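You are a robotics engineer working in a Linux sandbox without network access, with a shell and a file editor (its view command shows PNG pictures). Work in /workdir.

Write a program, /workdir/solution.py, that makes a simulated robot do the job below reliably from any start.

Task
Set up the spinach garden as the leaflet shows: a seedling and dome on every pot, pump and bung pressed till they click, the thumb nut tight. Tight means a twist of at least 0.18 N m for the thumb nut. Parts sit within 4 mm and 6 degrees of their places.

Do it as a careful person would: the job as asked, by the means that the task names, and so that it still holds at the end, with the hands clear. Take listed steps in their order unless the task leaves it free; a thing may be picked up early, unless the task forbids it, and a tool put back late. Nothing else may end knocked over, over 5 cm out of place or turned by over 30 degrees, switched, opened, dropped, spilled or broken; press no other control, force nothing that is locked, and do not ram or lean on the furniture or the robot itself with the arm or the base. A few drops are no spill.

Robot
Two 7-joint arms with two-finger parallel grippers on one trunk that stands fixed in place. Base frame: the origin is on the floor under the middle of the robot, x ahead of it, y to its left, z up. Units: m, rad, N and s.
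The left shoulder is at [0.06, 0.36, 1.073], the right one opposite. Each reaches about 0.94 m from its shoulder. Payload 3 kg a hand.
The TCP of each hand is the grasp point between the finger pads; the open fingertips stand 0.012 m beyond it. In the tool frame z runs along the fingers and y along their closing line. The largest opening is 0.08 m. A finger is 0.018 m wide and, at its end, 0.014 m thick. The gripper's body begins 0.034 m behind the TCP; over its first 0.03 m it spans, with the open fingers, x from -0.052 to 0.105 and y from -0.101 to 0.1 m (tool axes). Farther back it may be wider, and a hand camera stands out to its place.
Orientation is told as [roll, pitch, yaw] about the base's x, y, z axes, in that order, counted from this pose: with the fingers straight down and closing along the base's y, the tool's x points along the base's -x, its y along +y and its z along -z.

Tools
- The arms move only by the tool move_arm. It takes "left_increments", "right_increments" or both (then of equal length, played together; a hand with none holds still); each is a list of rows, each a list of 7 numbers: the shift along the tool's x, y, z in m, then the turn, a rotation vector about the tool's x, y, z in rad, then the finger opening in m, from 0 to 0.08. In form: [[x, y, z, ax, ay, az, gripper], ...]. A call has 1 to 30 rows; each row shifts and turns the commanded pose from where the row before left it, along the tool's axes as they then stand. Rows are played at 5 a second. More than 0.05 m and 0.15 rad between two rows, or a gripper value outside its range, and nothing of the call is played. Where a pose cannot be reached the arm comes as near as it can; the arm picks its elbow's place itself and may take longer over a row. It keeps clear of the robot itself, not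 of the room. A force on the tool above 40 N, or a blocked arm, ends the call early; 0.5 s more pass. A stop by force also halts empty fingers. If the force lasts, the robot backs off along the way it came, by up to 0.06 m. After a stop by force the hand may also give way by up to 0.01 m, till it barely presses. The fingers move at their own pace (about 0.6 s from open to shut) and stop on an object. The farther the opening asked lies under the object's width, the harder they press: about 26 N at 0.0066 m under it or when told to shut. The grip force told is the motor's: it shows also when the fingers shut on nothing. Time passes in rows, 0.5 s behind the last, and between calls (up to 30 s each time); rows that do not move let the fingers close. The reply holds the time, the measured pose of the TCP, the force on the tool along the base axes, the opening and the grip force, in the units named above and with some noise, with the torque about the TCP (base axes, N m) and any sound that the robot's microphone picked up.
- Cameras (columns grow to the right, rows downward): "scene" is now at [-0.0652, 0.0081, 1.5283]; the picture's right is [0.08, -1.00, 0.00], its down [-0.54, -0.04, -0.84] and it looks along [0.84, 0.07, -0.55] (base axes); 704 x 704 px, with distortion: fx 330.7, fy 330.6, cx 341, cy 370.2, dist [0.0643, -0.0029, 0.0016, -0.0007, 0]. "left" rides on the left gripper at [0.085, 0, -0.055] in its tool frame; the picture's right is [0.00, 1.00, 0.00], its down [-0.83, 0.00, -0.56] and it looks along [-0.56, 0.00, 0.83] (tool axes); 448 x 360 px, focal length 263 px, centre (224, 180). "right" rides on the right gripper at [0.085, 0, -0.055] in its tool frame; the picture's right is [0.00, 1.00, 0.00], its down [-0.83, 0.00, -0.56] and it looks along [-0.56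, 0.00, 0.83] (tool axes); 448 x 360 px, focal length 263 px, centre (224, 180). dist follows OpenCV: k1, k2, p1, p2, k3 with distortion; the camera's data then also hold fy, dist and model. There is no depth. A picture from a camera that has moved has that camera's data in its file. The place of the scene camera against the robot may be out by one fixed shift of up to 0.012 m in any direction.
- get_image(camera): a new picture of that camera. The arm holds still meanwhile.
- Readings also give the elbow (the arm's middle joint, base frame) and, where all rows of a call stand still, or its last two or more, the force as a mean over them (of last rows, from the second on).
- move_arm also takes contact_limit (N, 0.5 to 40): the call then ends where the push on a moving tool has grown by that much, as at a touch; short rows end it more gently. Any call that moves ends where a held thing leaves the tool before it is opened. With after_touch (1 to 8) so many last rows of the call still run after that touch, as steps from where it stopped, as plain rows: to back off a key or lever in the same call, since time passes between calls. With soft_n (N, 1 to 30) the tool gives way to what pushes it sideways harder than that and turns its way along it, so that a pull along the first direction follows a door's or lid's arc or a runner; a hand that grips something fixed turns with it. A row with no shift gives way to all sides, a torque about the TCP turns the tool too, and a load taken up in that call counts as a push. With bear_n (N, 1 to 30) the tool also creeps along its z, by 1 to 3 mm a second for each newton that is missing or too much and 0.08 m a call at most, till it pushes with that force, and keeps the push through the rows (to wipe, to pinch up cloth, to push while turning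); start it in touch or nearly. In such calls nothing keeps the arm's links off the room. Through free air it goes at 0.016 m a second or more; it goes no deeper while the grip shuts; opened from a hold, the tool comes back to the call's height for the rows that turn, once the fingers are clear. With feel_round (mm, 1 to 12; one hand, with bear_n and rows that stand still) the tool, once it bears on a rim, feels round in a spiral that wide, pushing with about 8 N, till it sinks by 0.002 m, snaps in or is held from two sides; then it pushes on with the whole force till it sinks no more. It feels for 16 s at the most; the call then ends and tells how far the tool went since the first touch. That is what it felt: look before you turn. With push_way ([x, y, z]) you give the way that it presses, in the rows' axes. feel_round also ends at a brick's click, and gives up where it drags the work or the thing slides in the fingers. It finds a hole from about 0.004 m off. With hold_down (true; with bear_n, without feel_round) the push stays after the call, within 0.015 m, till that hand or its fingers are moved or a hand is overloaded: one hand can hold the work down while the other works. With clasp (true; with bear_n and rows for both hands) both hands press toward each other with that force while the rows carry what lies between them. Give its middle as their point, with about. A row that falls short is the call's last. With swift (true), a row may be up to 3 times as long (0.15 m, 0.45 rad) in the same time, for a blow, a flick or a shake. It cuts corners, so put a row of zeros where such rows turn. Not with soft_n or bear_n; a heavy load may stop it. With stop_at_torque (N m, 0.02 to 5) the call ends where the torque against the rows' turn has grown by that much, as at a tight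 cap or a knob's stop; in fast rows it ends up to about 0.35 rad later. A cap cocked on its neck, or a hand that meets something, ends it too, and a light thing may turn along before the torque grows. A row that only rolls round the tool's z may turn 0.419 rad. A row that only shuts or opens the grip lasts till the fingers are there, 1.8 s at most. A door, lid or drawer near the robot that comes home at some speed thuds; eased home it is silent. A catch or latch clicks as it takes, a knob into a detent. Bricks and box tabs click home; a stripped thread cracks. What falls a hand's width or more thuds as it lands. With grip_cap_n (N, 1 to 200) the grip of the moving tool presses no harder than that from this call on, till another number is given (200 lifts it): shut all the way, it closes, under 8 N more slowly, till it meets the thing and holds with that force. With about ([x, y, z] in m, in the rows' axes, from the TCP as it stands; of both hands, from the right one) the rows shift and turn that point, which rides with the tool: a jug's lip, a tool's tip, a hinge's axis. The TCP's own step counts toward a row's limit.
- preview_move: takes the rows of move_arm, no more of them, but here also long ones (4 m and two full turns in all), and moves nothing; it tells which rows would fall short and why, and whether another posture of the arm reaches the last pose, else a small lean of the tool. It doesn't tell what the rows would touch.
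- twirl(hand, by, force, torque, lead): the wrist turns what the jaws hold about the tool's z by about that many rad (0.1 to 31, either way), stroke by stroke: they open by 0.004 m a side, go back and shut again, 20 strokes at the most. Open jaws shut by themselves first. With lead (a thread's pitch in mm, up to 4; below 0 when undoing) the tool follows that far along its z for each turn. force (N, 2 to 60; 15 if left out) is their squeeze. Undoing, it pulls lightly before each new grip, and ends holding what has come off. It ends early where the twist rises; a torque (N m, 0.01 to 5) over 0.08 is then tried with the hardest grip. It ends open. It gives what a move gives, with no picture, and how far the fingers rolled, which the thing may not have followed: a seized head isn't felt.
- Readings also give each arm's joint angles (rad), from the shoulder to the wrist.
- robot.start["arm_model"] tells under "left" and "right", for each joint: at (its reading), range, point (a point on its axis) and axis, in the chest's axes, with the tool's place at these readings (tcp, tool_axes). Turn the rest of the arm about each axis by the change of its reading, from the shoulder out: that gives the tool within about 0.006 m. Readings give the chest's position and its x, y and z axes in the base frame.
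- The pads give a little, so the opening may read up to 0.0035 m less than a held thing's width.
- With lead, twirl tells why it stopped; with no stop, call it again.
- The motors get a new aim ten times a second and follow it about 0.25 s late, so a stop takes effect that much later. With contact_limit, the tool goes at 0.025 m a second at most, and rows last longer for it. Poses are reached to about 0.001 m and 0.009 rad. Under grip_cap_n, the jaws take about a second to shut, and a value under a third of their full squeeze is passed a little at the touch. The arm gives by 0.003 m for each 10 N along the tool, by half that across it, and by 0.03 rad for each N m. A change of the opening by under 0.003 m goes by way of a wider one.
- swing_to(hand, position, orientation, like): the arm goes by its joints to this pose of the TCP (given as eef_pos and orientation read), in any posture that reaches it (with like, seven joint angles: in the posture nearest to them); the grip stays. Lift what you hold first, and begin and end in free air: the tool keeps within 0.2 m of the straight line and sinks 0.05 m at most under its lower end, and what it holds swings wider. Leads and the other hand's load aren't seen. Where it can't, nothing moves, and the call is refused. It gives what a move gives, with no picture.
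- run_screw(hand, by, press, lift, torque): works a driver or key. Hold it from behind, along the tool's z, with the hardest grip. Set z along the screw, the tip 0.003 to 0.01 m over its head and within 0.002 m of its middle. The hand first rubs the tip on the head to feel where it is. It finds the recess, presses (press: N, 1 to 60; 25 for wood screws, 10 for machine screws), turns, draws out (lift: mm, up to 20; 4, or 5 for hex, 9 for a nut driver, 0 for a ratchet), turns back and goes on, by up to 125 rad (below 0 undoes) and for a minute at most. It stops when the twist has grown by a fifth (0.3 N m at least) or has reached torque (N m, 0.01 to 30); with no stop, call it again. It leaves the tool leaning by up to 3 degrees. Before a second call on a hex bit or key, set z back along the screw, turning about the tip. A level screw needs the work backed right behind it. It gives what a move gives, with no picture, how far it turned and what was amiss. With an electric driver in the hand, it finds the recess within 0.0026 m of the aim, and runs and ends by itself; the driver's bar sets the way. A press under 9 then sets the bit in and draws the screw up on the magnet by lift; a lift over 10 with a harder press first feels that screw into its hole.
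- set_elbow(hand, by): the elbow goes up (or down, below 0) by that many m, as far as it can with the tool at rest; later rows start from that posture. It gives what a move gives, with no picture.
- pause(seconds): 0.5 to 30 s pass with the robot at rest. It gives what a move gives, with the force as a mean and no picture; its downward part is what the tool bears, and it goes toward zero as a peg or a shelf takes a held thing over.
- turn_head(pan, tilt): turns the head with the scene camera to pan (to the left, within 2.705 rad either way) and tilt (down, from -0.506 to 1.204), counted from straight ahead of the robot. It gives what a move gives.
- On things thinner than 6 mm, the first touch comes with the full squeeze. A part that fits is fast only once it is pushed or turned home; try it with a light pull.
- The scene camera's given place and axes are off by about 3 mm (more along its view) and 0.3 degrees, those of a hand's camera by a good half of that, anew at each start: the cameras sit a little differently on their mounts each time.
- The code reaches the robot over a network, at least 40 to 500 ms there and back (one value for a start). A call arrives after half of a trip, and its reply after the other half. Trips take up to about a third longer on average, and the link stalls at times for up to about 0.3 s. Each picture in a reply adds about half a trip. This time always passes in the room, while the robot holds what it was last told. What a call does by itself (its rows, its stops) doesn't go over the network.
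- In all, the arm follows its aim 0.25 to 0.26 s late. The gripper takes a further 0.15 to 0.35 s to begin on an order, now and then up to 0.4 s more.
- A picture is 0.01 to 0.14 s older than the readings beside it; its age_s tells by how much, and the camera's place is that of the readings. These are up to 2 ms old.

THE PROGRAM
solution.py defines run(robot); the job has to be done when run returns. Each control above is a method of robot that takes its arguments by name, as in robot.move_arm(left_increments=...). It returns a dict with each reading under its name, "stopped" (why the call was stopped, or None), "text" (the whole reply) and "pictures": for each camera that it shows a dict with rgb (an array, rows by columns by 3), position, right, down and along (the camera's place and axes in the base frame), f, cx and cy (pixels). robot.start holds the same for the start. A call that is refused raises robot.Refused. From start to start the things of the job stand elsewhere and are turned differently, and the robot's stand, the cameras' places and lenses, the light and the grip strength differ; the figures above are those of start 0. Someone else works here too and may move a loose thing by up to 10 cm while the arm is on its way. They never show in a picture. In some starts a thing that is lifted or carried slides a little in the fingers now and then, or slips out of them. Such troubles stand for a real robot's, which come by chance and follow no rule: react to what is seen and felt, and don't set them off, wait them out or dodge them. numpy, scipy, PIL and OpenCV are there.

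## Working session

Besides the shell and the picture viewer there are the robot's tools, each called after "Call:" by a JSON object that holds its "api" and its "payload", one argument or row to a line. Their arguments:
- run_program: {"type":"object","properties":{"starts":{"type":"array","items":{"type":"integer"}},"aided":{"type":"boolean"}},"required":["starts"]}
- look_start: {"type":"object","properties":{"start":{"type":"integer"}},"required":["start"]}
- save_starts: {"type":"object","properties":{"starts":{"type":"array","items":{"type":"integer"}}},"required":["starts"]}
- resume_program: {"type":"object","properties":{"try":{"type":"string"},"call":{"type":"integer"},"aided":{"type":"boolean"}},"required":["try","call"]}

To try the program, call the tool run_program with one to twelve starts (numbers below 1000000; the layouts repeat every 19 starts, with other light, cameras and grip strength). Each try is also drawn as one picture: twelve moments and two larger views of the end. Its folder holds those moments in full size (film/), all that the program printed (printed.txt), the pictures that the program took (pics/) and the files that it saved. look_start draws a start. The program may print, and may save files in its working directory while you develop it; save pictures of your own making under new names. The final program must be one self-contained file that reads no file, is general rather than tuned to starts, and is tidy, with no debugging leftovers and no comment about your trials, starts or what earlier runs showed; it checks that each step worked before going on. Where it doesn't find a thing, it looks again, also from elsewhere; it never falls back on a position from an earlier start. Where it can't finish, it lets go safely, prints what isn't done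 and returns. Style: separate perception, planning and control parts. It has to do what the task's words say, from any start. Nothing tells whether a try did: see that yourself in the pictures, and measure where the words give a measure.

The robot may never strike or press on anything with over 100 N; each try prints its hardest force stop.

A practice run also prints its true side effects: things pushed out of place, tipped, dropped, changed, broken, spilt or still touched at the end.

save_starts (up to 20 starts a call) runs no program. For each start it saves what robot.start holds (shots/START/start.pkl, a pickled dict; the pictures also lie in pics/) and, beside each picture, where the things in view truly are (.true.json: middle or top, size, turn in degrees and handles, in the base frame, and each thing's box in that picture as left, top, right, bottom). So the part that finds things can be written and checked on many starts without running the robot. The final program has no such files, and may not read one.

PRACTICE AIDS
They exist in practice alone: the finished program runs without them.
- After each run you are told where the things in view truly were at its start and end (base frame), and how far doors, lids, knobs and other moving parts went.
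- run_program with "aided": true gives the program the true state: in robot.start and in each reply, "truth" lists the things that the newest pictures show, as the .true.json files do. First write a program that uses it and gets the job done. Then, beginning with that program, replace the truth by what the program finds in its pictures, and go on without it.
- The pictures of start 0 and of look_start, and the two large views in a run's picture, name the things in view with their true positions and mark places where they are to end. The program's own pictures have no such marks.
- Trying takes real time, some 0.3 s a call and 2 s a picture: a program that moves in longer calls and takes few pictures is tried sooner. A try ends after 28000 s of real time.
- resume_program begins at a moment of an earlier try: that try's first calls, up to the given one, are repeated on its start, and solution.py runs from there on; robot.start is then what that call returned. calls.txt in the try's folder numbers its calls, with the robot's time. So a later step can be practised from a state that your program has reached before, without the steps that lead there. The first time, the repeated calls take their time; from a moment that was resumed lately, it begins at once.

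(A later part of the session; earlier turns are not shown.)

```bash
cd /workdir; cat src/c_perception.py
```

```text
# =============================================================================
# Perception
# =============================================================================

# The hand camera in the tool frame: its axes are the picture's right, down and along.
CAMERA = Pose([0.085, 0, -0.0558], np.array([[0, -0.8269, -0.5624], [1, 0, 0], [0, -0.5624, 0.8269]]))
# Dark outline of one finger pad in the tool frame, with the fingers wide open.
PAD_OUTLINE = MM * np.array([
    (9, 38.66, 9.05), (9, 49.62, 9.03), (9, 49.21, -5.46), (-9, 48.27, -5.77), (-9, 40.39, -5.58), (-9, 40.22, 0.97)])
WIDE_OPEN = 0.08

# How loosely a fit may move a pose: shifts along, and turns about, x, y and z.
ON_LEVEL = np.array([0.02, 0.02, 1e-6, 1e-6, 1e-6, 0.1])
ANY_HEIGHT = np.array([0.02, 0.02, 0.01, 1e-6, 1e-6, 0.1])
ANY_WAY = np.array([0.01, 0.01, 0.01, 0.1, 0.1, 0.1])
IN_PADS = np.array([0.004, 0.001, 0.004, 0.02, 0.1, 0.05])
ON_TENON = np.array([0.005, 0.005, 0.0003, 0.03, 0.03, 0.05])
SURE = 0.55     # share of an outline that has to match for a thing to count as seen

COLOURS = {
    "black": lambda r, g, b, level: max(r, g, b) < 0.62 * level,
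    "pale": lambda r, g, b, level: r + g + b > 1.7 * level and b > 0.45 * max(r, g),
    "green": lambda r, g, b, level: g > 0.95 * r and g > 1.6 * b,
    "blue": lambda r, g, b, level: b > 1.25 * r,
    "red": lambda r, g, b, level: r > 1.9 * g,
    "brown": lambda r, g, b, level: r > 1.08 * g and g < 0.8 * level,
}


def covered(points, eye, covers):
    """Which points lie behind one of the covers, each a shape and its pose."""
    hidden = np.zeros(len(points), bool)
    sight = (points - eye) / np.linalg.norm(points - eye, axis=1, keepdims=True)
    for shape, pose in covers:
        near = ~hidden & (np.linalg.norm(np.cross(sight, pose @ shape.middle - eye), axis=1) < shape.radius)
        if near.any():
            back = pose.inverse()
            hidden[near] = shape.hides(back @ points[near], back @ eye)
    return hidden


class View:
    """One picture of a hand camera, with the camera's place in the base frame."""

    BINS = 8

    def __init__(self, picture, opening, mount):
        left, _, right = np.linalg.svd(np.array([picture[axis] for axis in ("right", "down", "along")]).T)
        told = Pose(picture["position"], left @ right)
        self.tool = told @ CAMERA.inverse()
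        self.camera = told @ mount
        self.focal = float(picture["f"])
        self.centre = np.array([picture["cx"], picture["cy"]]) - 0.5
        self.rgb = np.asarray(picture["rgb"])
        self.image = cv2.GaussianBlur(self.rgb.astype(np.float32), (0, 0), 0.7)
        self.size = np.array(self.image.shape[1::-1])
        self.level = float(np.median(self.image[..., 1]))
        self.clear = self.mask_fingers(opening)
        self.responses = None

    def project(self, points):
        local = (points - self.camera.p) @ self.camera.R
        return local[..., :2] / np.maximum(local[..., 2:], 0.005) * self.focal + self.centre

    def mask_fingers(self, opening):
        clear = np.zeros(self.image.shape[:2], np.uint8)
        clear[3:-3, 3:-3] = 1
        pad = [(y, z) for y in (-2, 15.5) for z in (-7, 10.5)]
        shank = [(6, -5), (15.5, -5), (18, -35), (32, -35)]
        for side in (-1, 1):
            for section in (pad, shank):
                corners = [(x * MM, side * (opening / 2 + y * MM), z * MM) for x in (-10, 10) for y, z in section]
                pixels = np.round(self.project(self.tool @ corners)).astype(np.int32)
                cv2.fillConvexPoly(clear, cv2.convexHull(pixels), 0)
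        return clear

    def shows(self, pixels):
        column, row = np.moveaxis(np.clip(np.round(pixels), 0, self.size - 1).astype(int), -1, 0)
        return self.clear[row, column] > 0

    def edge_pixels(self, points, directions):
        """Pixels of edge points, and the edges' normals in the picture."""
        pixels = self.project(points)
        along = self.project(points + 0.1 * MM * directions) - pixels
        along /= np.linalg.norm(along, axis=1, keepdims=True) + 1e-12
        return pixels, np.c_[-along[:, 1], along[:, 0]]

    def nearest_edges(self, pixels, normals, reach):
        """For each pixel: how far along its normal an edge lies, and how plain it is (0 to 1)."""
        steps = np.arange(-reach - 1, reach + 1.01, 0.5)
        along = np.c_[-normals[:, 1], normals[:, 0]]
        profile = 0
        for side in (-1, 0, 1):
            grid = (pixels[:, None] + normals[:, None] * steps[:, None] + side * along[:, None]).astype(np.float32)
            profile = profile + cv2.remap(self.image, grid[..., 0], grid[..., 1], cv2.INTER_LINEAR,
                                          borderMode=cv2.BORDER_REPLICATE) / 3
        slope = np.linalg.norm(profile[:, 2:] - profile[:, :-2], axis=2)
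        steps, inner = steps[1:-1], slope[:, 1:-1]
        peaks = (inner >= slope[:, 2:]) & (inner >= slope[:, :-2])
        merit = np.where(peaks, np.sqrt(inner) * np.exp(-(steps[1:-1] / reach) ** 2), 0)
        rows, best = np.arange(len(pixels)), merit.argmax(1) + 1
        before, peak, after = (slope[rows, best + shift] for shift in (-1, 0, 1))
        offsets = steps[best] + np.clip(0.25 * (before - after) / np.minimum(before - 2 * peak + after, -1e-6), -1, 1)
        contrast = peak / (profile[rows, best + 1].mean(1) + 25)
        return offsets, np.where(merit.max(1) > 0, np.clip((contrast - 0.02) / 0.05, 0, 1), 0)

    def edge_responses(self):
        """For each of some normal directions: how plain an edge runs near each pixel."""
        if self.responses is None:
            gx, gy = (cv2.Sobel(self.image, cv2.CV_32F, *order, scale=1 / 8) for order in ((1, 0), (0, 1)))
            scale = self.image.mean(2) + 25
            angles = np.arange(self.BINS) * np.pi / self.BINS
            slopes = [np.linalg.norm(np.cos(a) * gx + np.sin(a) * gy, axis=2) / scale for a in angles]
            self.responses = []
            for index, slope in enumerate(slopes):
                plain = np.clip((slope - 2 * slopes[index - self.BINS // 2] - 0.01) / 0.06, 0, 1)
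                spread = cv2.GaussianBlur(cv2.dilate(plain, np.ones((3, 3))), (0, 0), 1.2)
                self.responses.append(np.where(self.clear, spread, 0.25))
            self.responses = np.array(self.responses, np.float32)
        return self.responses

    def uncovered(self, points, covers):
        """Which points lie in the picture, behind neither the fingers nor one of the covering shapes."""
        seen = self.shows(self.project(points))
        seen[seen] = ~covered(points[seen], self.camera.p, covers)
        return seen

    def has_colour(self, shape, pose, covers=()):
        """Whether the shape's colour shows where the pose puts it."""
        if shape.colour is None:
            return True
        spots = pose @ shape.spots
        pixels = np.round(self.project(spots[self.uncovered(spots, covers)])).astype(int)
        if len(pixels) == 0:
            return False
        return bool(COLOURS[shape.colour](*np.median(self.image[pixels[:, 1], pixels[:, 0]], axis=0), self.level))


class Sighting:
    """A fitted pose, the share of its outline that the picture bears out, and the share that is in view."""

    def __init__(self, pose, match, in_view):
        self.pose, self.match, self.in_view = pose, match, in_view
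        self.merit = match * min(1.0, 0.4 + in_view)


def robust_step(slopes, offsets, weights, leeway, drift, reach):
    """Least-squares step that brings model edges onto picture edges, held back by the leeway."""
    step = np.zeros(len(leeway))
    for _ in range(5):
        trust = weights / (1 + ((offsets - slopes @ step) / (0.3 * reach)) ** 2)
        normal = slopes.T @ (slopes * trust[:, None]) + np.diag(leeway ** -2.0)
        step = np.linalg.solve(normal, slopes.T @ (trust * offsets) - drift / leeway ** 2)
    return step


def visible_outline(view, shape, pose, covers=()):
    """Edge points and directions of a shape in the base frame, and the share of them in view."""
    points, directions = shape.outline(pose.inverse() @ view.camera.p)
    points, directions = pose @ points, directions @ pose.R.T
    seen = view.uncovered(points, covers)
    return points[seen], directions[seen], float(seen.mean()) if len(seen) else 0.0


def fit(view, shape, pose, leeway=ON_LEVEL, frame=None, covers=(), reaches=(5, 3, 2, 1.5)):
    """Refines a pose on the picture's edges; `covers` are shapes that may stand in front."""
    frame = frame or Pose(pose.p)
    start, drift = pose, np.zeros(6)
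    for reach in reaches:
        points, directions, in_view = visible_outline(view, shape, pose, covers)
        if len(points) < 12:
            return Sighting(pose, 0.0, in_view)
        pixels, normals = view.edge_pixels(points, directions)
        offsets, weights = view.nearest_edges(pixels, normals, reach)
        motions = [np.tile(axis, (len(points), 1)) for axis in frame.R.T]
        motions += [np.cross(axis, points - frame.p - frame.R @ drift[:3]) for axis in frame.R.T]
        slopes = np.array([((view.project(points + 1e-6 * m) - pixels) * normals).sum(1) / 1e-6 for m in motions]).T
        if shape.is_round:
            slopes[:, 3:] -= np.outer(slopes[:, 3:] @ (frame.R.T @ pose.R[:, 2]), frame.R.T @ pose.R[:, 2])
        step = robust_step(slopes, offsets, weights, leeway, drift, reach)
        drift = drift + step
        pose = start.nudged(drift, frame)
    match = float(np.mean(np.minimum(2 * weights, 1) * (np.abs(offsets - slopes @ step) < 0.9)))
    return Sighting(pose, match, in_view)


def outline_scores(view, shape, pose, shifts, covers=()):
    """How well the picture's edges agree with the shape at each of some shifts of its pose."""
    points, directions = shape.outline(pose.inverse() @ view.camera.p)
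    points, directions = pose @ points, directions @ pose.R.T
    seen = ~covered(points, view.camera.p, covers)
    points, directions = points[seen], directions[seen]
    if len(points) == 0:
        return np.zeros(len(shifts))
    stride = max(1, len(points) // 120)
    points, directions = points[::stride], directions[::stride]
    normals = view.edge_pixels(points, directions)[1]
    bins = np.round(np.arctan2(normals[:, 1], normals[:, 0]) * View.BINS / np.pi).astype(int) % View.BINS
    local, steps = (np.float32(v @ view.camera.R).T for v in (points - view.camera.p, shifts))
    scale = np.float32(view.focal) / np.maximum(local[2] + steps[2][:, None], np.float32(0.005))
    column, row = (np.clip((local[k] + steps[k][:, None]) * scale + np.float32(view.centre[k] + 0.5),
                           0, int(view.size[k]) - 1).astype(np.int32) for k in (0, 1))
    return view.edge_responses()[bins, row, column].mean(1)


def best_fits(view, shape, trials, shifts, leeway, frame=None, covers=(), keep=4, allowed=None):
    """Tries each trial pose at each shift, and refines those that agree best; the best sighting first."""
    hits = []
    for pose in trials:
        scores = outline_scores(view, shape, pose, shifts, covers)
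        hits += [(scores[i], pose.moved(*shifts[i])) for i in np.argsort(-scores)[:12]]
    marks = shape.hull[:: len(shape.hull) // 8]
    tried, found = [], []
    for _, pose in sorted(hits, key=lambda hit: -hit[0]):
        if len(tried) == keep:
            break
        pixels = view.project(pose @ marks)
        if any(np.linalg.norm(pixels - other, axis=1).max() < 6 for other in tried):
            continue
        if (allowed is None or allowed(pose)) and view.has_colour(shape, pose, covers):
            tried.append(pixels)
            found.append(fit(view, shape, pose, leeway, frame, covers))
    return sorted(found, key=lambda sighting: -sighting.merit)


def search(view, shape, guess, radius, turn=0.0, covers=(), **options):
    """Sightings of a shape, at a guess's height and tilt, within a radius and a turn of it."""
    pitch = 2.5 * np.linalg.norm(guess @ shape.middle - view.camera.p) / view.focal
    extent = np.abs((shape.hull @ guess.R.T)[:, :2]).max()
    count = int(turn * extent / pitch / 1.5)
    yaws = np.linspace(-turn, turn, 2 * count + 1) if count else [0.0]
    tiles = int(np.ceil(radius / max(0.03, extent)))
    half = radius / tiles
    offsets = np.linspace(-half, half, 2 * int(np.ceil(half / pitch)) + 1)
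    middles = (2 * np.arange(tiles) + 1 - tiles) * half
    trials = [Pose(guess.p + (x, y, 0), rotation(z=yaw) @ guess.R) for x in middles for y in middles for yaw in yaws]
    shifts = np.array([(x, y, 0) for x in offsets for y in offsets])
    return best_fits(view, shape, trials, shifts, ON_LEVEL, covers=covers, **options)


def locate(view, shape, guess, covers=()):
    """Pose of a thing that is where it was thought to be, or very near; None if it is not seen there."""
    found = [fit(view, shape, guess, covers=covers)]
    if found[0].match < 0.8:
        found += search(view, shape, guess, 0.007, 0.0 if shape.is_round else 0.04, covers)
    best = max(found, key=lambda sighting: sighting.merit)
    return best.pose if best.match > SURE else None


def locate_held(view, shape, grip):
    """Sighting of a part in the fingers, last seen at `grip`: it may have slid or swung between the pads."""
    guess = view.tool @ grip
    stayed = fit(view, shape, guess, IN_PADS, view.tool)
    trials = [guess.nudged(np.array([0, 0, 0, 0, swing, 0]), view.tool) for swing in np.linspace(-0.6, 0.6, 25)]
    shifts = np.array([(x, 0, z) for x in range(-14, 15) for z in range(-10, 21)]) * MM @ view.tool.R.T
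    slid = best_fits(view, shape, trials, shifts, IN_PADS, view.tool)
    return slid[0] if slid and slid[0].match > stayed.match + 0.1 else stayed


def mount_from_fingers(picture, opening):
    """How a hand camera sits on its mount, from where its wide open finger pads show; None if unclear."""
    edges = [line_samples(*(np.array(ends) + [0, (opening - WIDE_OPEN) / 2, 0]) * [1, side, 1], spacing=0.6 * MM, most=14)
             for side in (-1, 1) for ends in zip(PAD_OUTLINE, PAD_OUTLINE[1:])]
    view = View(picture, opening, Pose())
    told = view.camera
    points = view.tool @ np.vstack([edge[0][2:-2] for edge in edges])
    directions = np.vstack([edge[1][2:-2] for edge in edges]) @ view.tool.R.T
    normals = view.edge_pixels(points, directions)[1]

    def pixels_at(drift):
        view.camera = told @ Pose(drift[:3], rotation(*drift[3:]))
        return view.project(points)

    def darkness(drift):
        pixels = pixels_at(drift)
        inward = normals * np.sign((points - view.tool.p) @ view.tool.R[:, 1])[:, None]
        sides = [np.clip(pixels + 2 * way * inward, 0, view.size - 1).astype(int) for way in (-1, 1)]
        outer, inner = (view.image[side[:, 1], side[:, 0]].sum(1) + 30 for side in sides)
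        return np.minimum(np.log(outer / inner), 0.6).mean()

    across, along = np.arange(-5, 5.1) * MM, np.arange(-7, 7.1) * MM
    drift = max((np.array([x, y, z, 0, 0, 0]) for x in across for y in across for z in along), key=darkness)
    leeway = np.array([0.003, 0.003, 0.003, 0.0005, 0.0005, 0.002])
    for reach in (3, 2, 1.5):
        pixels = pixels_at(drift)
        offsets, weights = view.nearest_edges(pixels, normals, reach)
        slopes = np.array([((pixels_at(drift + 1e-6 * e) - pixels) * normals).sum(1) / 1e-6 for e in np.eye(6)]).T
        step = robust_step(slopes, offsets, weights, leeway, drift, reach)
        drift = drift + step
    if np.mean((weights > 0.5) & (np.abs(offsets - slopes @ step) < 0.7)) < 0.7:
        return None
    return Pose(drift[:3], rotation(*drift[3:]))
```

```bash
cd /workdir; cat src/d_planning.py src/e_arm.py
```

```text
# =============================================================================
# Planning
# =============================================================================

TABLE = 0.74
SHOULDERS = {"left": np.array([0.06, 0.36, 1.073]), "right": np.array([0.06, -0.36, 1.073])}
EASY_STRETCH, FULL_STRETCH = 0.70, 0.715
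TIP = 12 * MM           # from the TCP to the fingertips


def stretch(side, tool):
    """How far the wrist is from the shoulder when the tool has this pose."""
    to_shoulder = SHOULDERS[side] - tool @ (0, 0, -0.207)
    across = to_shoulder - (to_shoulder @ tool.R[:, 2]) * tool.R[:, 2]
    return float(np.linalg.norm(to_shoulder - 0.088 * across / np.linalg.norm(across)))


def lean_to_reach(side, point, yaw, least=0.0, most=0.5):
    """The smallest lean ahead with which the arm reaches a point at ease."""
    for lean in np.arange(least, most, 0.025):
        if stretch(side, tool_pose(point, yaw, lean)) <= EASY_STRETCH:
            return float(lean)
    return most


def viewpoint(side, target, distance, yaw=0.0, lean=0.0):
    """Tool pose from which the hand camera has a point in its middle; leaning more if reach asks for it."""
    while True:
        camera = tool_pose((0, 0, 0), yaw, lean) @ CAMERA
        tool = tool_pose(np.asarray(target) - distance * camera.R[:, 2] - camera.p, yaw, lean)
        if yaw != 0 or lean > 0.5 or stretch(side, tool) <= EASY_STRETCH:
            return tool
        lean += 0.05


def in_the_way(tool, opening, obstacles):
    """How many of the obstacles' points the hand would meet on coming straight down to a pose."""
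    half = opening / MM / 2
    hand = [Block(26.5, 0, 157, 202, -250, -34)] + [
        block for side in (-1, 1) for block in (
            Block(0, side * (half + 7), 18, 14, -7, 12), Block(0, side * (half + 14), 20, 20, -20, -7),
            Block(0, side * (half + 22), 20, 22, -34, -20))]
    near = obstacles[obstacles[:, 2] > tool.p[2] - 0.08]
    points = tool.inverse() @ (near[:, None] - np.arange(0, 0.05, 0.01)[:, None] * (0, 0, 1))
    return int(np.any([block.contains(points, -2 * MM).any(1) for block in hand], axis=0).sum())


class Handling:
    """How a kind of part is held and set in. Lengths are given in mm.

    point: where the TCP goes, in the part's frame; width: the part's width there;
    yaw, lean: of the tool against the part; top: height that open fingers must clear;
    entry: how far over its seat the part first meets the rim of its place;
    hover: how far over its seat it is carried; play: how far off it may be and still go in.
    """

    def __init__(self, side, point, width, yaw, lean, top, entry, hover, play):
        self.side, self.yaw, self.lean = side, yaw, lean
        self.point, self.width, self.top = np.array(point) * MM, width * MM, top * MM
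        self.entry, self.hover, self.play = entry * MM, hover * MM, play * MM
        self.opening = self.width + 14 * MM


HANDLING = {
    PUMP: Handling("right", (0, 0, 43.5), 9.8, 0, 0, 44, 8, 85, 1.2),
    DECK: Handling("left", (*DECK_HANDLE, 22), 11.4, -QUARTER, 0, 28, 10, 30, 1.0),
    STICK: Handling("right", (0, 0, 64.5), 18.4, 0, 0.15, 66, 50.5, 80, 0.9),
    BUNG: Handling("right", (0, 0, 22), 33.4, 0, 0.15, 19, 8, 30, 0.9),
    POT: Handling("right", (0, 0, 48.7), 34.4, QUARTER, 0, 45, 32, 58, 2.0),
    SEEDLING: Handling("right", (0, 0, 55.5), 24, QUARTER, 0, 70, 42, 62, 2.0),
    DOME: Handling("right", (0, 0, 40), 44.2, QUARTER, 0, 50, 19, 48, 2.0),
    POST: Handling("right", (0, 0, 174), 17.5, 0, 0.3, 205, 50, 70, 0.9),
    LAMP: Handling("left", (46, 0, 16), 32.1, 0, 0.1, 18, 16.5, 45, 1.2),
    NUT: Handling("right", (0, 0, 17), 28.8, 0, 0, 16, 11, 45, 1.0),
}

# Heights of the seats in the tank's frame, in mm.
PUMP_SEAT, DECK_SEAT, POST_SEAT = 8, LEDGE_HEIGHT, 26
BUNG_SEAT, STICK_SEAT, POT_SEAT = DECK_TOP - 7.8, DECK_TOP - 50.5, DECK_TOP - 32.2
SEEDLING_SEAT, DOME_SEAT, LAMP_SEAT = POT_SEAT + 3, POT_SEAT + 35.1, POST_SEAT + 175.4
NUT_SEAT = LAMP_SEAT + 18


class Step:
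    """One part of the leaflet: its shape, which one of its kind, and its seat in the tank's frame."""

    def __init__(self, shape, place, height, number=0):
        self.shape, self.number, self.handling = shape, number, HANDLING[shape]
        self.seat = upright(place[0] * MM, place[1] * MM, height * MM)
        self.name = shape.name + (f" {number + 1}" if len(TRAY_PLACES.get(shape, ())) > 1 else "")


def leaflet_steps():
    steps = [Step(PUMP, CRADLE, PUMP_SEAT), Step(DECK, (0, 0), DECK_SEAT),
             Step(STICK, STICK_HOLE, STICK_SEAT), Step(BUNG, BUNG_HOLE, BUNG_SEAT)]
    for shape, height in ((POT, POT_SEAT), (SEEDLING, SEEDLING_SEAT), (DOME, DOME_SEAT)):
        steps += [Step(shape, hole, height, number) for number, hole in enumerate(POT_HOLES)]
    return steps + [Step(POST, SOCKET, POST_SEAT), Step(LAMP, (SOCKET[0] - LAMP_HOLE[0], 0), LAMP_SEAT),
                    Step(NUT, SOCKET, NUT_SEAT)]


class Layout:
    """Where everything is thought to be: loose parts in the base frame, fitted ones on their seats."""

    def __init__(self, steps, tank, tray, deck):
        self.tank, self.tray, self.mat = tank, tray, deck
        self.loose = {step: self.home(step) for step in steps}
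        self.fitted = []

    def home(self, step):
        """Where the kit has a part laid out."""
        if step.shape is DECK:
            return self.mat
        if step.shape is LAMP:
            return (self.mat @ upright(0.152)).at_height(TABLE + LAMP_LEVEL)
        return self.tray @ upright(*np.array(TRAY_PLACES[step.shape][step.number]) * MM)

    def has(self, shape):
        return any(step.shape is shape for step in self.fitted)

    def tank_shape(self):
        return GARDEN if self.has(DECK) else TANK

    def parts(self, but=None):
        """Shapes and poses of the loose parts, and of those fitted to the tank with its deck."""
        placed = {**self.loose, **{step: self.tank @ step.seat for step in self.fitted if step.shape is not DECK}}
        return [(step.shape, pose) for step, pose in placed.items() if step is not but]

    def things(self, but=None):
        return self.parts(but) + [(self.tank_shape(), self.tank), (HOLDERS, self.tray)]

    def obstacles(self, but=None):
        return np.vstack([pose @ shape.hull for shape, pose in self.things(but)])

    def level_at(self, point):
        """Height of what a small part would rest on there."""
        if (np.abs((self.tank.inverse() @ point)[:2]) < (0.072, 0.121)).all():
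            return TABLE + (DECK_TOP if self.has(DECK) else PUMP_SEAT) * MM
        return TABLE + TRAY_LEVEL * bool(TRAY_AREA.contains(self.tray.inverse() @ point, 0))

    def work_place(self):
        """Where the tank is worked on: square, between tray and mat, and within reach of both hands."""
        tray_edge, mat_edge = (self.tray @ (0.03, 0.137, 0))[1], (self.mat @ (-0.05, -0.135, 0))[1]
        y = min((tray_edge + mat_edge) / 2, tray_edge + 0.150)
        return upright(self.tray.p[0] + 0.03, y, TABLE, (self.tray.yaw + self.mat.yaw) / 4)

    def parking(self, side):
        """Where a hand waits, clear of the other one; from there the right camera sees the tank."""
        if side == "left":
            return tool_pose((self.mat.p[0] - 0.05, self.mat.p[1], TABLE + 0.25))
        return tool_pose((self.tank.p[0] + 0.03, self.tank.p[1] - 0.27, TABLE + 0.29), QUARTER)


TURNS = sorted(np.arange(-8, 9) * np.pi / 8, key=abs)


def plan_grasp(step, part, layout):
    """Tool pose that takes hold of a part where it stands; round ones from whichever side is free."""
    how, obstacles = step.handling, layout.obstacles(but=step)
    point, choices = part @ how.point, []
    for turn in TURNS if step.shape.is_round else [0.0]:
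        yaw = part.yaw + how.yaw + turn
        if abs(yaw) < 2.0:
            lean = lean_to_reach(how.side, point, yaw, how.lean, 0.45) if abs(yaw) < 0.65 else 0.0
            choices.append(tool_pose(point, yaw, lean))
    return min(choices, key=lambda tool: (stretch(how.side, tool) > FULL_STRETCH, in_the_way(tool, how.opening, obstacles)))


def squared_grip(step, tool, part):
    """The part's pose in the tool frame once the pads have centred and squared it."""
    how, grip = step.handling, tool.inverse() @ part
    if step.shape.is_round:
        across = (0, 1, 0) - grip.R[1, 2] * grip.R[:, 2]
    else:
        across = grip.R @ rotation(z=how.yaw) @ (0, 1, 0)
    R = rotation(*np.cross(across, (0, 1, 0))) @ grip.R
    return Pose((grip @ how.point) * (1, 0, 1) - R @ how.point, R)


def plan_seating(step, seat, grip, layout):
    """The seat's pose, for a round part turned so that the hand that holds it has room and reach."""
    how, obstacles = step.handling, layout.obstacles(but=step)
    choices = [seat @ upright(yaw=turn) for turn in (TURNS if step.shape.is_round else [0.0])]

    def cost(choice):
        tool = choice @ grip.inverse()
        yaw = np.arctan2(-tool.R[0, 1], tool.R[1, 1])
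        return abs(yaw) > 2.0, stretch(how.side, tool) > FULL_STRETCH, in_the_way(tool, how.opening, obstacles)

    return min(choices, key=cost)


def next_offset(misses, play):
    """Where a hole most likely is, from where it was thought to be, given the offsets at which it was missed."""
    steps = np.arange(-12, 13) * play / 3
    grid = np.array([(x, y) for x in steps for y in steps])
    chance = (1 + (grid ** 2).sum(1) / (1.5 * play) ** 2) ** -2.0
    for miss in misses:
        chance[np.linalg.norm(grid - miss, axis=1) < play] *= 0.1
    within = np.linalg.norm(grid[:, None] - grid, axis=2) < 0.8 * play
    return grid[np.argmax(within @ chance)]
# =============================================================================
# Control: one arm
# =============================================================================

def rows_between(start, goal, opening, step):
    """Rows of move_arm for a straight way from one tool pose to another."""
    shift, turn = goal.p - start.p, rotation_vector(start.R.T @ goal.R)
    count = int(max(1, np.ceil(np.linalg.norm(shift) / step), np.ceil(np.linalg.norm(turn) / 0.14)))
    return [[*map(float, (start.R @ rotation(*(turn * k / count))).T @ shift / count),
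             *map(float, turn / count), float(opening)] for k in range(count)]


def heading(tool):
    """Turn of the fingers' closing line about the vertical."""
    return float(np.arctan2(-tool.R[0, 1], tool.R[1, 1]))


class Arm:
    """An arm with its gripper and its hand camera."""

    def __init__(self, robot, side):
        self.robot, self.side = robot, side
        self.opening = WIDE_OPEN
        self.mount = Pose()
        self.clicked = False
        self.held_width = None
        self.note(robot.start)

    def note(self, reply):
        def read(name):
            return reply[f"{self.side}_{name}"]

        self.pose = Pose(read("eef_pos"), Rotation.from_euler("xyz", read("orientation")).as_matrix() @ FINGERS_DOWN)
        self.width, self.twist = read("gripper_width"), -float(self.pose.R[:, 2] @ read("moment"))
        self.stopped, self.text = reply.get("stopped"), reply.get("text", "")
        for sound in re.findall("snap|click|pop", str(reply.get("heard"))):
            self.clicked = sound != "pop"

    def play(self, rows, **options):
        for first in range(0, len(rows), 30):
            self.note(self.robot.move_arm(**{f"{self.side}_increments": rows[first:first + 30]}, **options))
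            if self.held_width and (self.width < 0.25 * self.held_width or "left the" in str(self.stopped)):
                self.held_width = None
                raise Trouble("it slipped out of the fingers")
            if self.stopped:
                break

    def still(self, count):
        return [[0.0] * 6 + [float(self.opening)]] * count

    def move(self, *goals, opening=None, step=0.04, rest=0):
        """Goes through free air by way of the given poses."""
        if opening is not None:
            self.opening = opening
        at, rows = self.pose, []
        for goal in goals:
            if abs(heading(goal) - heading(at)) > 3:
                middle = tool_pose((at.p + goal.p) / 2)
                at, rows = middle, rows + rows_between(at, middle, self.opening, step)
            at, rows = goal, rows + rows_between(at, goal, self.opening, step)
        self.play(rows + self.still(rest))
        if self.stopped or np.linalg.norm(self.pose.p - goals[-1].p) > 0.008:
            raise Trouble(f"the {self.side} arm did not get where it was sent ({self.stopped or 'out of reach'})")

    def settle(self, goal, point, tolerance):
        """Goes to a pose near by, and corrects till a point of the tool is within a level tolerance."""
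        self.move(goal, step=0.02, rest=2)
        for _ in range(3):
            error = (self.pose @ point - goal @ point) * (1, 1, 0)
            if np.linalg.norm(error) <= tolerance:
                break
            self.move(self.pose.moved(*(-0.7 * error)), rest=2)

    def descend(self, *legs, limit=3.0):
        """Goes straight down leg by leg, each a height and a row length; True if it touched something."""
        at, rows = self.pose, []
        for height, step in legs:
            if height < at.p[2]:
                rows += rows_between(at, at.at_height(height), self.opening, step)
                at = at.at_height(height)
        self.stopped = None
        self.play(rows, contact_limit=limit)
        return bool(self.stopped)

    def roll(self, angle, step, lead=0.0, **options):
        """Turns clockwise about the fingers' axis, following a thread of this pitch."""
        count = int(np.ceil(abs(angle) / step))
        row = [0.0, 0.0, float(lead * angle / count / (2 * np.pi)), 0.0, 0.0, float(angle / count), float(self.opening)]
        self.play([row] * count + self.still(2), **options)

    def set_fingers(self, opening):
        self.opening, self.held_width = opening, None
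        self.play(self.still(1))

    def grasp(self, width):
        """Shuts the fingers on a thing of this width."""
        self.set_fingers(0.0)
        if not -5 * MM < self.width - width < 2.5 * MM:
            raise Trouble("the fingers did not close on it")
        self.held_width = self.width

    def look(self):
        return View(self.robot.get_image(camera=self.side)["pictures"][self.side], self.width, self.mount)
```

```bash
cd /workdir; cat src/f_job.py; cat build.py; cat dev/run0.py; cat dev/run7.py
```

```text
# =============================================================================
# Control: the job
# =============================================================================

ATTEMPTS = 4
NUT_PITCH, NUT_TWIST, NUT_STROKE = 1 * MM, 0.29, 1.8


class Job:
    """The steps of the work, each with its checks."""

    def __init__(self, robot):
        self.robot = robot
        self.arms = {side: Arm(robot, side) for side in SHOULDERS}
        self.steps = leaflet_steps()
        self.layout = None
        self.grip = None        # pose of the held part in the tool frame
        self.grip_seen = None   # the same, as the camera last saw it

    # --- Moving about ---

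    def travel(self, arm, goal, opening=None):
        """Goes up, across and down to a pose, keeping to the front of the tray, away from the post."""
        height = max(TABLE + (0.12 if arm.held_width else 0.16), arm.pose.p[2], goal.p[2])
        if self.layout.has(POST) and apart(arm.pose, goal) > 0.03 and not arm.held_width:
            height = max(height, TABLE + 0.27)
        way = [arm.pose.at_height(height), goal.at_height(height)]
        if arm.side == "right" and not self.layout.has(POST) and apart(*way) > 0.03 and height < TABLE + 0.24:
            tray = self.layout.tray
            way[1:1] = [Pose(tray @ np.minimum(tray.inverse() @ pose.p, (0.125, 1, 1)), pose.R) for pose in way]
        arm.move(*way, goal, opening=opening, rest=2)

    def park(self, arm):
        self.travel(arm, self.layout.parking(arm.side), WIDE_OPEN)

    # --- Finding things ---

    def survey(self):
        """Finds the deck, the tank and the tray."""
        views = {}
        for side, arm in self.arms.items():
            picture = self.robot.start["pictures"][side]
            arm.mount = mount_from_fingers(picture, arm.width) or Pose()
            views[side] = View(picture, arm.width, arm.mount)
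        poses = []
        for shape, side, guess, turn in ((TANK, "left", upright(0.8, 0, TABLE), 0.6),
                                         (TRAY, "right", upright(0.66, -0.3, TABLE + TRAY_LEVEL), 0.3),
                                         (DECK, "left", upright(0.72, 0.3, TABLE + DECK_LEVEL), 0.35)):
            poses.append(search(views[side], shape, guess, 0.18, turn)[0].pose)
        self.layout = Layout(self.steps, *poses)

    def hunt(self, step):
        """Looks for a part that is not where it was thought to be."""
        arm, layout, shape = self.arms[step.handling.side], self.layout, step.shape
        near = layout.loose[step]
        others = [pose for _, pose in layout.parts(but=step)]
        for yaw in (0.0, QUARTER, -QUARTER):
            self.travel(arm, viewpoint(arm.side, (*near.p[:2], TABLE), 0.38, yaw), WIDE_OPEN)
            view, found = arm.look(), []
            levels = {layout.home(step).p[2]} if shape in (DECK, LAMP) else {TABLE, TABLE + TRAY_LEVEL, layout.level_at(layout.tank.p)}
            for level in levels:
                def allowed(pose):
                    return (all(apart(pose, other) > 0.02 for other in others)
                            and (shape in (DECK, LAMP) or abs(layout.level_at(pose.p) - level) < MM))

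                found += search(view, shape, upright(*near.p[:2], level, near.yaw), 0.14, 0 if shape.is_round else 0.7,
                                layout.things(but=step), allowed=allowed)
            best = max(found, key=lambda sighting: sighting.merit, default=None)
            if best and best.merit > SURE:
                layout.loose[step] = best.pose
                return
        raise Trouble("it is nowhere to be seen")

    def update_tank(self, view, covers=()):
        """Finds the tank anew; returns how far it was off."""
        layout = self.layout
        before, shape = layout.tank, layout.tank_shape()
        pose = locate(view, shape, before, layout.parts() + list(covers))
        if pose is None:
            found = search(view, shape, before, 0.12, 0.6, covers)
            if not found or found[0].match < SURE:
                raise Trouble("the tank is not to be seen")
            pose = found[0].pose
        layout.tank = pose
        return apart(before, pose) + 0.1 * abs(pose.yaw - before.yaw)

    # --- The tank ---

    def pull_tank(self):
        """Draws the tank within reach, with the open fingers behind its front wall."""
        arm, layout = self.arms["left"], self.layout

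        def hook(tank, x, z):
            return tool_pose(tank @ (x, 0, z), tank.yaw, lean)

        goal = layout.work_place()
        for _ in range(4):
            lean = lean_to_reach("left", layout.tank @ (-0.04, 0, 0.07), layout.tank.yaw)
            arm.move(hook(layout.tank, -0.04, 0.125), opening=WIDE_OPEN)
            if self.update_tank(arm.look()) < 0.005:
                break
        start = layout.tank
        arm.move(hook(start, -0.04, 0.095))
        if arm.descend((TABLE + 0.068, 0.004)):
            raise Trouble("the fingers met something over the tank")
        way = [upright(*(start.p + share * (goal.p - start.p)), start.yaw + turn * wrap(goal.yaw - start.yaw))
               for share, turn in ((0, 0), (0.5, 0.8), (1, 1))]
        arm.move(*[hook(tank, -0.054, 0.068) for tank in way], step=0.012)
        arm.move(hook(goal, -0.04, 0.068), hook(goal, -0.04, 0.125), viewpoint("left", goal @ (0, 0, 0.076), 0.24))
        layout.tank = goal
        self.update_tank(arm.look())
        self.park(arm)

    # --- Picking up ---

    def approach(self, step):
        """Brings the open fingers over a loose part; returns the grasp, planned on a picture from there."""
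        how, layout = step.handling, self.layout
        arm = self.arms[how.side]
        for _ in range(5):
            part = layout.loose[step]
            hover = plan_grasp(step, part, layout).at_height(part.p[2] + max(how.top, 0.045) + TIP + 0.02)
            self.travel(arm, hover, WIDE_OPEN if step.shape in (DECK, LAMP) else how.opening)
            seen = locate(arm.look(), step.shape, part, layout.things(but=step))
            if seen is None:
                self.hunt(step)
                continue
            layout.loose[step] = seen
            grasp = plan_grasp(step, seen, layout)
            if apart(grasp, hover) < 0.012 and abs(heading(grasp) - heading(hover)) < 0.15:
                return grasp
        raise Trouble("it could not be found for sure")

    def pick(self, step):
        how = step.handling
        arm = self.arms[how.side]
        grasp = self.approach(step)
        part = self.layout.loose[step]
        arm.opening = how.opening
        arm.settle(grasp.at_height(part.p[2] + how.top + TIP + 0.004), (0, 0, 0), 1.0 * MM)
        if arm.descend((grasp.p[2], 0.004)) and arm.pose.p[2] > grasp.p[2] + 0.002:
            raise Trouble("the fingers met something beside it")
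        arm.grasp(how.width)
        self.grip = squared_grip(step, arm.pose, part)
        view = arm.look()
        self.grip_seen = view.tool.inverse() @ fit(view, step.shape, view.tool @ self.grip, IN_PADS, view.tool).pose
        del self.layout.loose[step]
        arm.move(arm.pose.moved(z=0.04), step=0.01)

    def check_grip(self, view, step):
        """Follows a part that has slid in the fingers; True if it has."""
        seen = view.tool.inverse() @ locate_held(view, step.shape, self.grip_seen).pose
        slide = seen @ self.grip_seen.inverse()
        ends = self.grip @ [(0, 0, 0), step.handling.point]
        print("    slide", step.name, np.round((slide @ ends - ends) * 1000, 1).tolist(), np.round(np.degrees(rotation_vector(slide.R)), 1))
        if np.linalg.norm(slide @ ends - ends, axis=1).max() < 0.8 * step.handling.play:
            return False
        self.grip, self.grip_seen = slide @ self.grip, seen
        return True

    # --- Setting in ---

    def holding(self, seat, height):
        """Tool pose that holds the part a height over its seat."""
        return seat.moved(z=height) @ self.grip.inverse()

    def find_lamp(self, view, covers=()):
        """Sighting of the lamp on the post, where it has some play."""
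        tank = self.layout.tank
        pivot = tank @ self.steps[-1].seat
        guess = (tank @ self.steps[-2].seat).nudged(np.array([-0.002, 0, 0, 0, -0.025, 0]), pivot)
        return fit(view, LAMP, guess, ON_TENON, pivot, covers, reaches=(8, 5, 3, 2, 1.5))

    def carry(self, step):
        """Brings the held part over its seat, and returns the seat as seen from there."""
        how, layout = step.handling, self.layout
        arm = self.arms[how.side]
        for _ in range(4):
            seat = plan_seating(step, layout.tank @ step.seat, self.grip, layout)
            self.travel(arm, self.holding(seat, how.hover))
            view = arm.look()
            slid = self.check_grip(view, step)
            held = [(step.shape, view.tool @ self.grip)]
            if step.shape is NUT:
                lamp = self.find_lamp(view, held)
                if lamp.match > 0.4:
                    return Pose(lamp.pose @ (*np.array(LAMP_HOLE) * MM, 0), seat.R).at_height(seat.p[2])
            if self.update_tank(self.arms["right"].look() if how.side == "left" else view, held) < 0.005:
                return plan_seating(step, layout.tank @ step.seat, self.grip, layout)
        raise Trouble("the tank does not stay put")

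    def insert(self, step, seat):
        """Lowers the held part into its place, trying round about if it lands on the rim; returns the gap left."""
        how = step.handling
        arm, misses = self.arms[how.side], []
        for _ in range(10):
            goal = self.holding(seat.moved(*next_offset(misses, how.play)), how.entry + 0.004)
            arm.settle(goal, self.grip.p, 0.6 * how.play)
            floor = goal.p[2] - how.entry - 0.004
            arm.descend((floor + how.entry - 0.004, MM), (floor + 0.004, 3 * MM), (floor - 0.005, MM))
            gap = arm.pose.p[2] - floor
            print("gap", step.name, round(gap * 1000, 1), np.round((arm.pose @ self.grip.p - seat.p)[:2] * 1000, 1))
            if step.shape in (PUMP, BUNG) and not arm.clicked or MM * 2 < gap < how.entry - 2.5 * MM and step.shape is not NUT:
                arm.descend((floor - 0.010, MM), limit=15 if step.shape in (PUMP, BUNG) else 5)
                gap = arm.pose.p[2] - floor
                print("pressed", step.name, round(gap * 1000, 1))
            if arm.clicked if step.shape in (PUMP, BUNG) else gap < (8 * MM if step.shape is NUT else 2.5 * MM):
                return gap
            missed = (arm.pose @ self.grip.p - seat.p)[:2]
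            arm.move(arm.pose.at_height(goal.p[2] + 0.003), step=0.01)
            misses = [] if self.check_grip(arm.look(), step) else misses + [missed]
        raise Trouble("it does not go in")

    def tighten(self, step, seat, gap):
        """Screws the nut down stroke by stroke till it is tight, then squares the lamp that has turned with it."""
        arm, opening = self.arms["right"], step.handling.opening
        axis = (seat.p + (self.layout.tank @ step.seat).p) / 2 + (0, 0, step.handling.point[2])
        for _ in range(22):
            free = True
            while (left := heading(arm.pose) + NUT_STROKE) > 0.1:
                angle = left if free else 0.08
                arm.roll(angle, 0.15 if free else 0.04, NUT_PITCH, **({"stop_at_torque": 0.1} if free else {}))
                free = free and not arm.stopped
                if arm.twist > NUT_TWIST:
                    twist = arm.twist
                    arm.play(arm.still(2))
                    if twist + arm.twist > 2 * NUT_TWIST:
                        self.square_lamp(arm)
                        return
            arm.set_fingers(opening)
            gap = max(0.0, gap - NUT_PITCH * NUT_STROKE / np.pi)
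            arm.roll(-(NUT_STROKE - heading(arm.pose)), 0.4)
            arm.move(tool_pose(axis + (0, 0, gap), NUT_STROKE), rest=2)
            arm.grasp(step.handling.width)
        raise Trouble("it does not get tight")

    def square_lamp(self, arm):
        arm.roll(-0.04, 0.02)
        view = arm.look()
        lamp = self.find_lamp(view, [(NUT, upright(*(view.tool.p - (0, 0, 0.017))))])
        if lamp.match > SURE:
            arm.roll(np.clip(lamp.pose.yaw - self.layout.tank.yaw, -0.04, -0.001), 0.02)

    def let_go(self, step, seat):
        """Opens the fingers, draws back and looks whether the part sits."""
        how, layout = step.handling, self.layout
        arm = self.arms[how.side]
        arm.set_fingers(how.opening)
        layout.loose[step] = seat
        arm.move(arm.pose.at_height(seat.p[2] + how.top + TIP + 0.03), step=0.02)
        if step.shape is PUMP:
            self.park(arm)
        view = arm.look()
        seen = self.find_lamp(view) if step.shape is LAMP else fit(view, step.shape, seat, ANY_HEIGHT, covers=layout.things(but=step))
        print("seen", step.name, np.round((seen.pose.p - seat.p) * 1000, 1), round(np.degrees(seen.pose.tilt), 1), round(seen.match, 2))
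        if step.shape in (PUMP, BUNG) and not arm.clicked:
            raise Trouble("it came loose again")
        del layout.loose[step]
        layout.fitted.append(step)
        if how.side == "left" or step.shape in (POST, NUT):
            self.park(arm)

    def fit_part(self, step):
        arm = self.arms[step.handling.side]
        self.pick(step)
        seat = self.carry(step)
        arm.clicked = False
        gap = self.insert(step, seat)
        if step.shape is NUT:
            self.tighten(step, seat, gap)
        self.let_go(step, seat)

    def work(self):
        self.survey()
        self.pull_tank()
        for step in self.steps:
            self.fit_part(step)


def run(robot):
    Job(robot).work()
"""build.py [dev [runner=run0] [state=runs/..json] [stop=name]]"""
import glob,sys,json
src=''.join(open(f).read().rstrip('\n')+'\n\n\n' for f in sorted(glob.glob('/workdir/src/*.py'))).rstrip('\n')+'\n'
if 'dev' in sys.argv:
    a=dict(x.split('=') for x in sys.argv[2:])
    st=json.load(open(a['state'])) if 'state' in a else None
    src+=open('/workdir/dev/hooks.py').read()+f"STATE={st!r}\nSTOP={a.get('stop')!r}\n"+open(f"/workdir/dev/{a.get('runner','run0')}.py").read()
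    if st: print('resume at call',st['calls'])
compile(src,'solution.py','exec'); open('/workdir/solution.py','w').write(src); print(len(src.split('\n')),'lines')
def run(robot):
    job = Job(_Robot(robot))
    try:
        if STATE: _restore(job, STATE)
        else:
            job.survey(); job.pull_tank()
        for step in job.steps:
            if step in job.layout.fitted: continue
            _save(job, step.name)
            if step.name == STOP: break
            job.fit_part(step)
        print('ALL DONE')
    except Exception:
        print(_tb.format_exc())
        for a in job.arms.values():
            a.held_width = None
            a.play(a.still(5)); a.look()
        try:
            a = job.arms[step.handling.side]; p = a.pose.p
            a.move(a.pose.at_height(max(p[2], 1.02)))
            job.travel(a, viewpoint(a.side, (p[0], p[1], TABLE), .42)); a.look()
        except Exception as e: print(e)
        _truth(robot.get_image(camera='scene'))
def run(robot):
    import io,contextlib
    a=Arm(robot,'right'); cmd=a.pose
    def go(g,st=.04,rest=0,**o):
        nonlocal cmd
        a.play((rows_between(cmd,g,.08,st) if g is not cmd else [])+a.still(rest),**o); cmd=g
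        return ' '.join(f'{x:4.1f}' for x in (a.pose.p-g.p)*1000)+' /'+' '.join(f'{x:2.0f}' for x in rotation_vector(a.pose.R@g.R.T)*1000)
    A=tool_pose((.80,-.25,1.0),-.78); B=tool_pose((.61,-.08,.93),-.38); C=tool_pose((.66,.09,.93),1.57); D=tool_pose((.68,-.33,.93),1.57)
    for o in ({},{'contact_limit':3}):
        print(o)
        for k in range(2):
            for n,g in zip('ABDC',(A,B,D,C)):
                print(n,go(g,rest=2),'|',go(cmd,rest=3),'|',go(g.moved(z=-.02),.02,rest=2),'|',go(g.moved(z=-.024),.001,**o),'|',go(g.moved(z=-.03),.001,**o))
        for k in range(5): print(' cyc',go(C.moved(z=-.02),.01),'|',go(C.moved(z=-.024),.001,**o),'|',go(C.moved(z=-.03),.001,**o))
```

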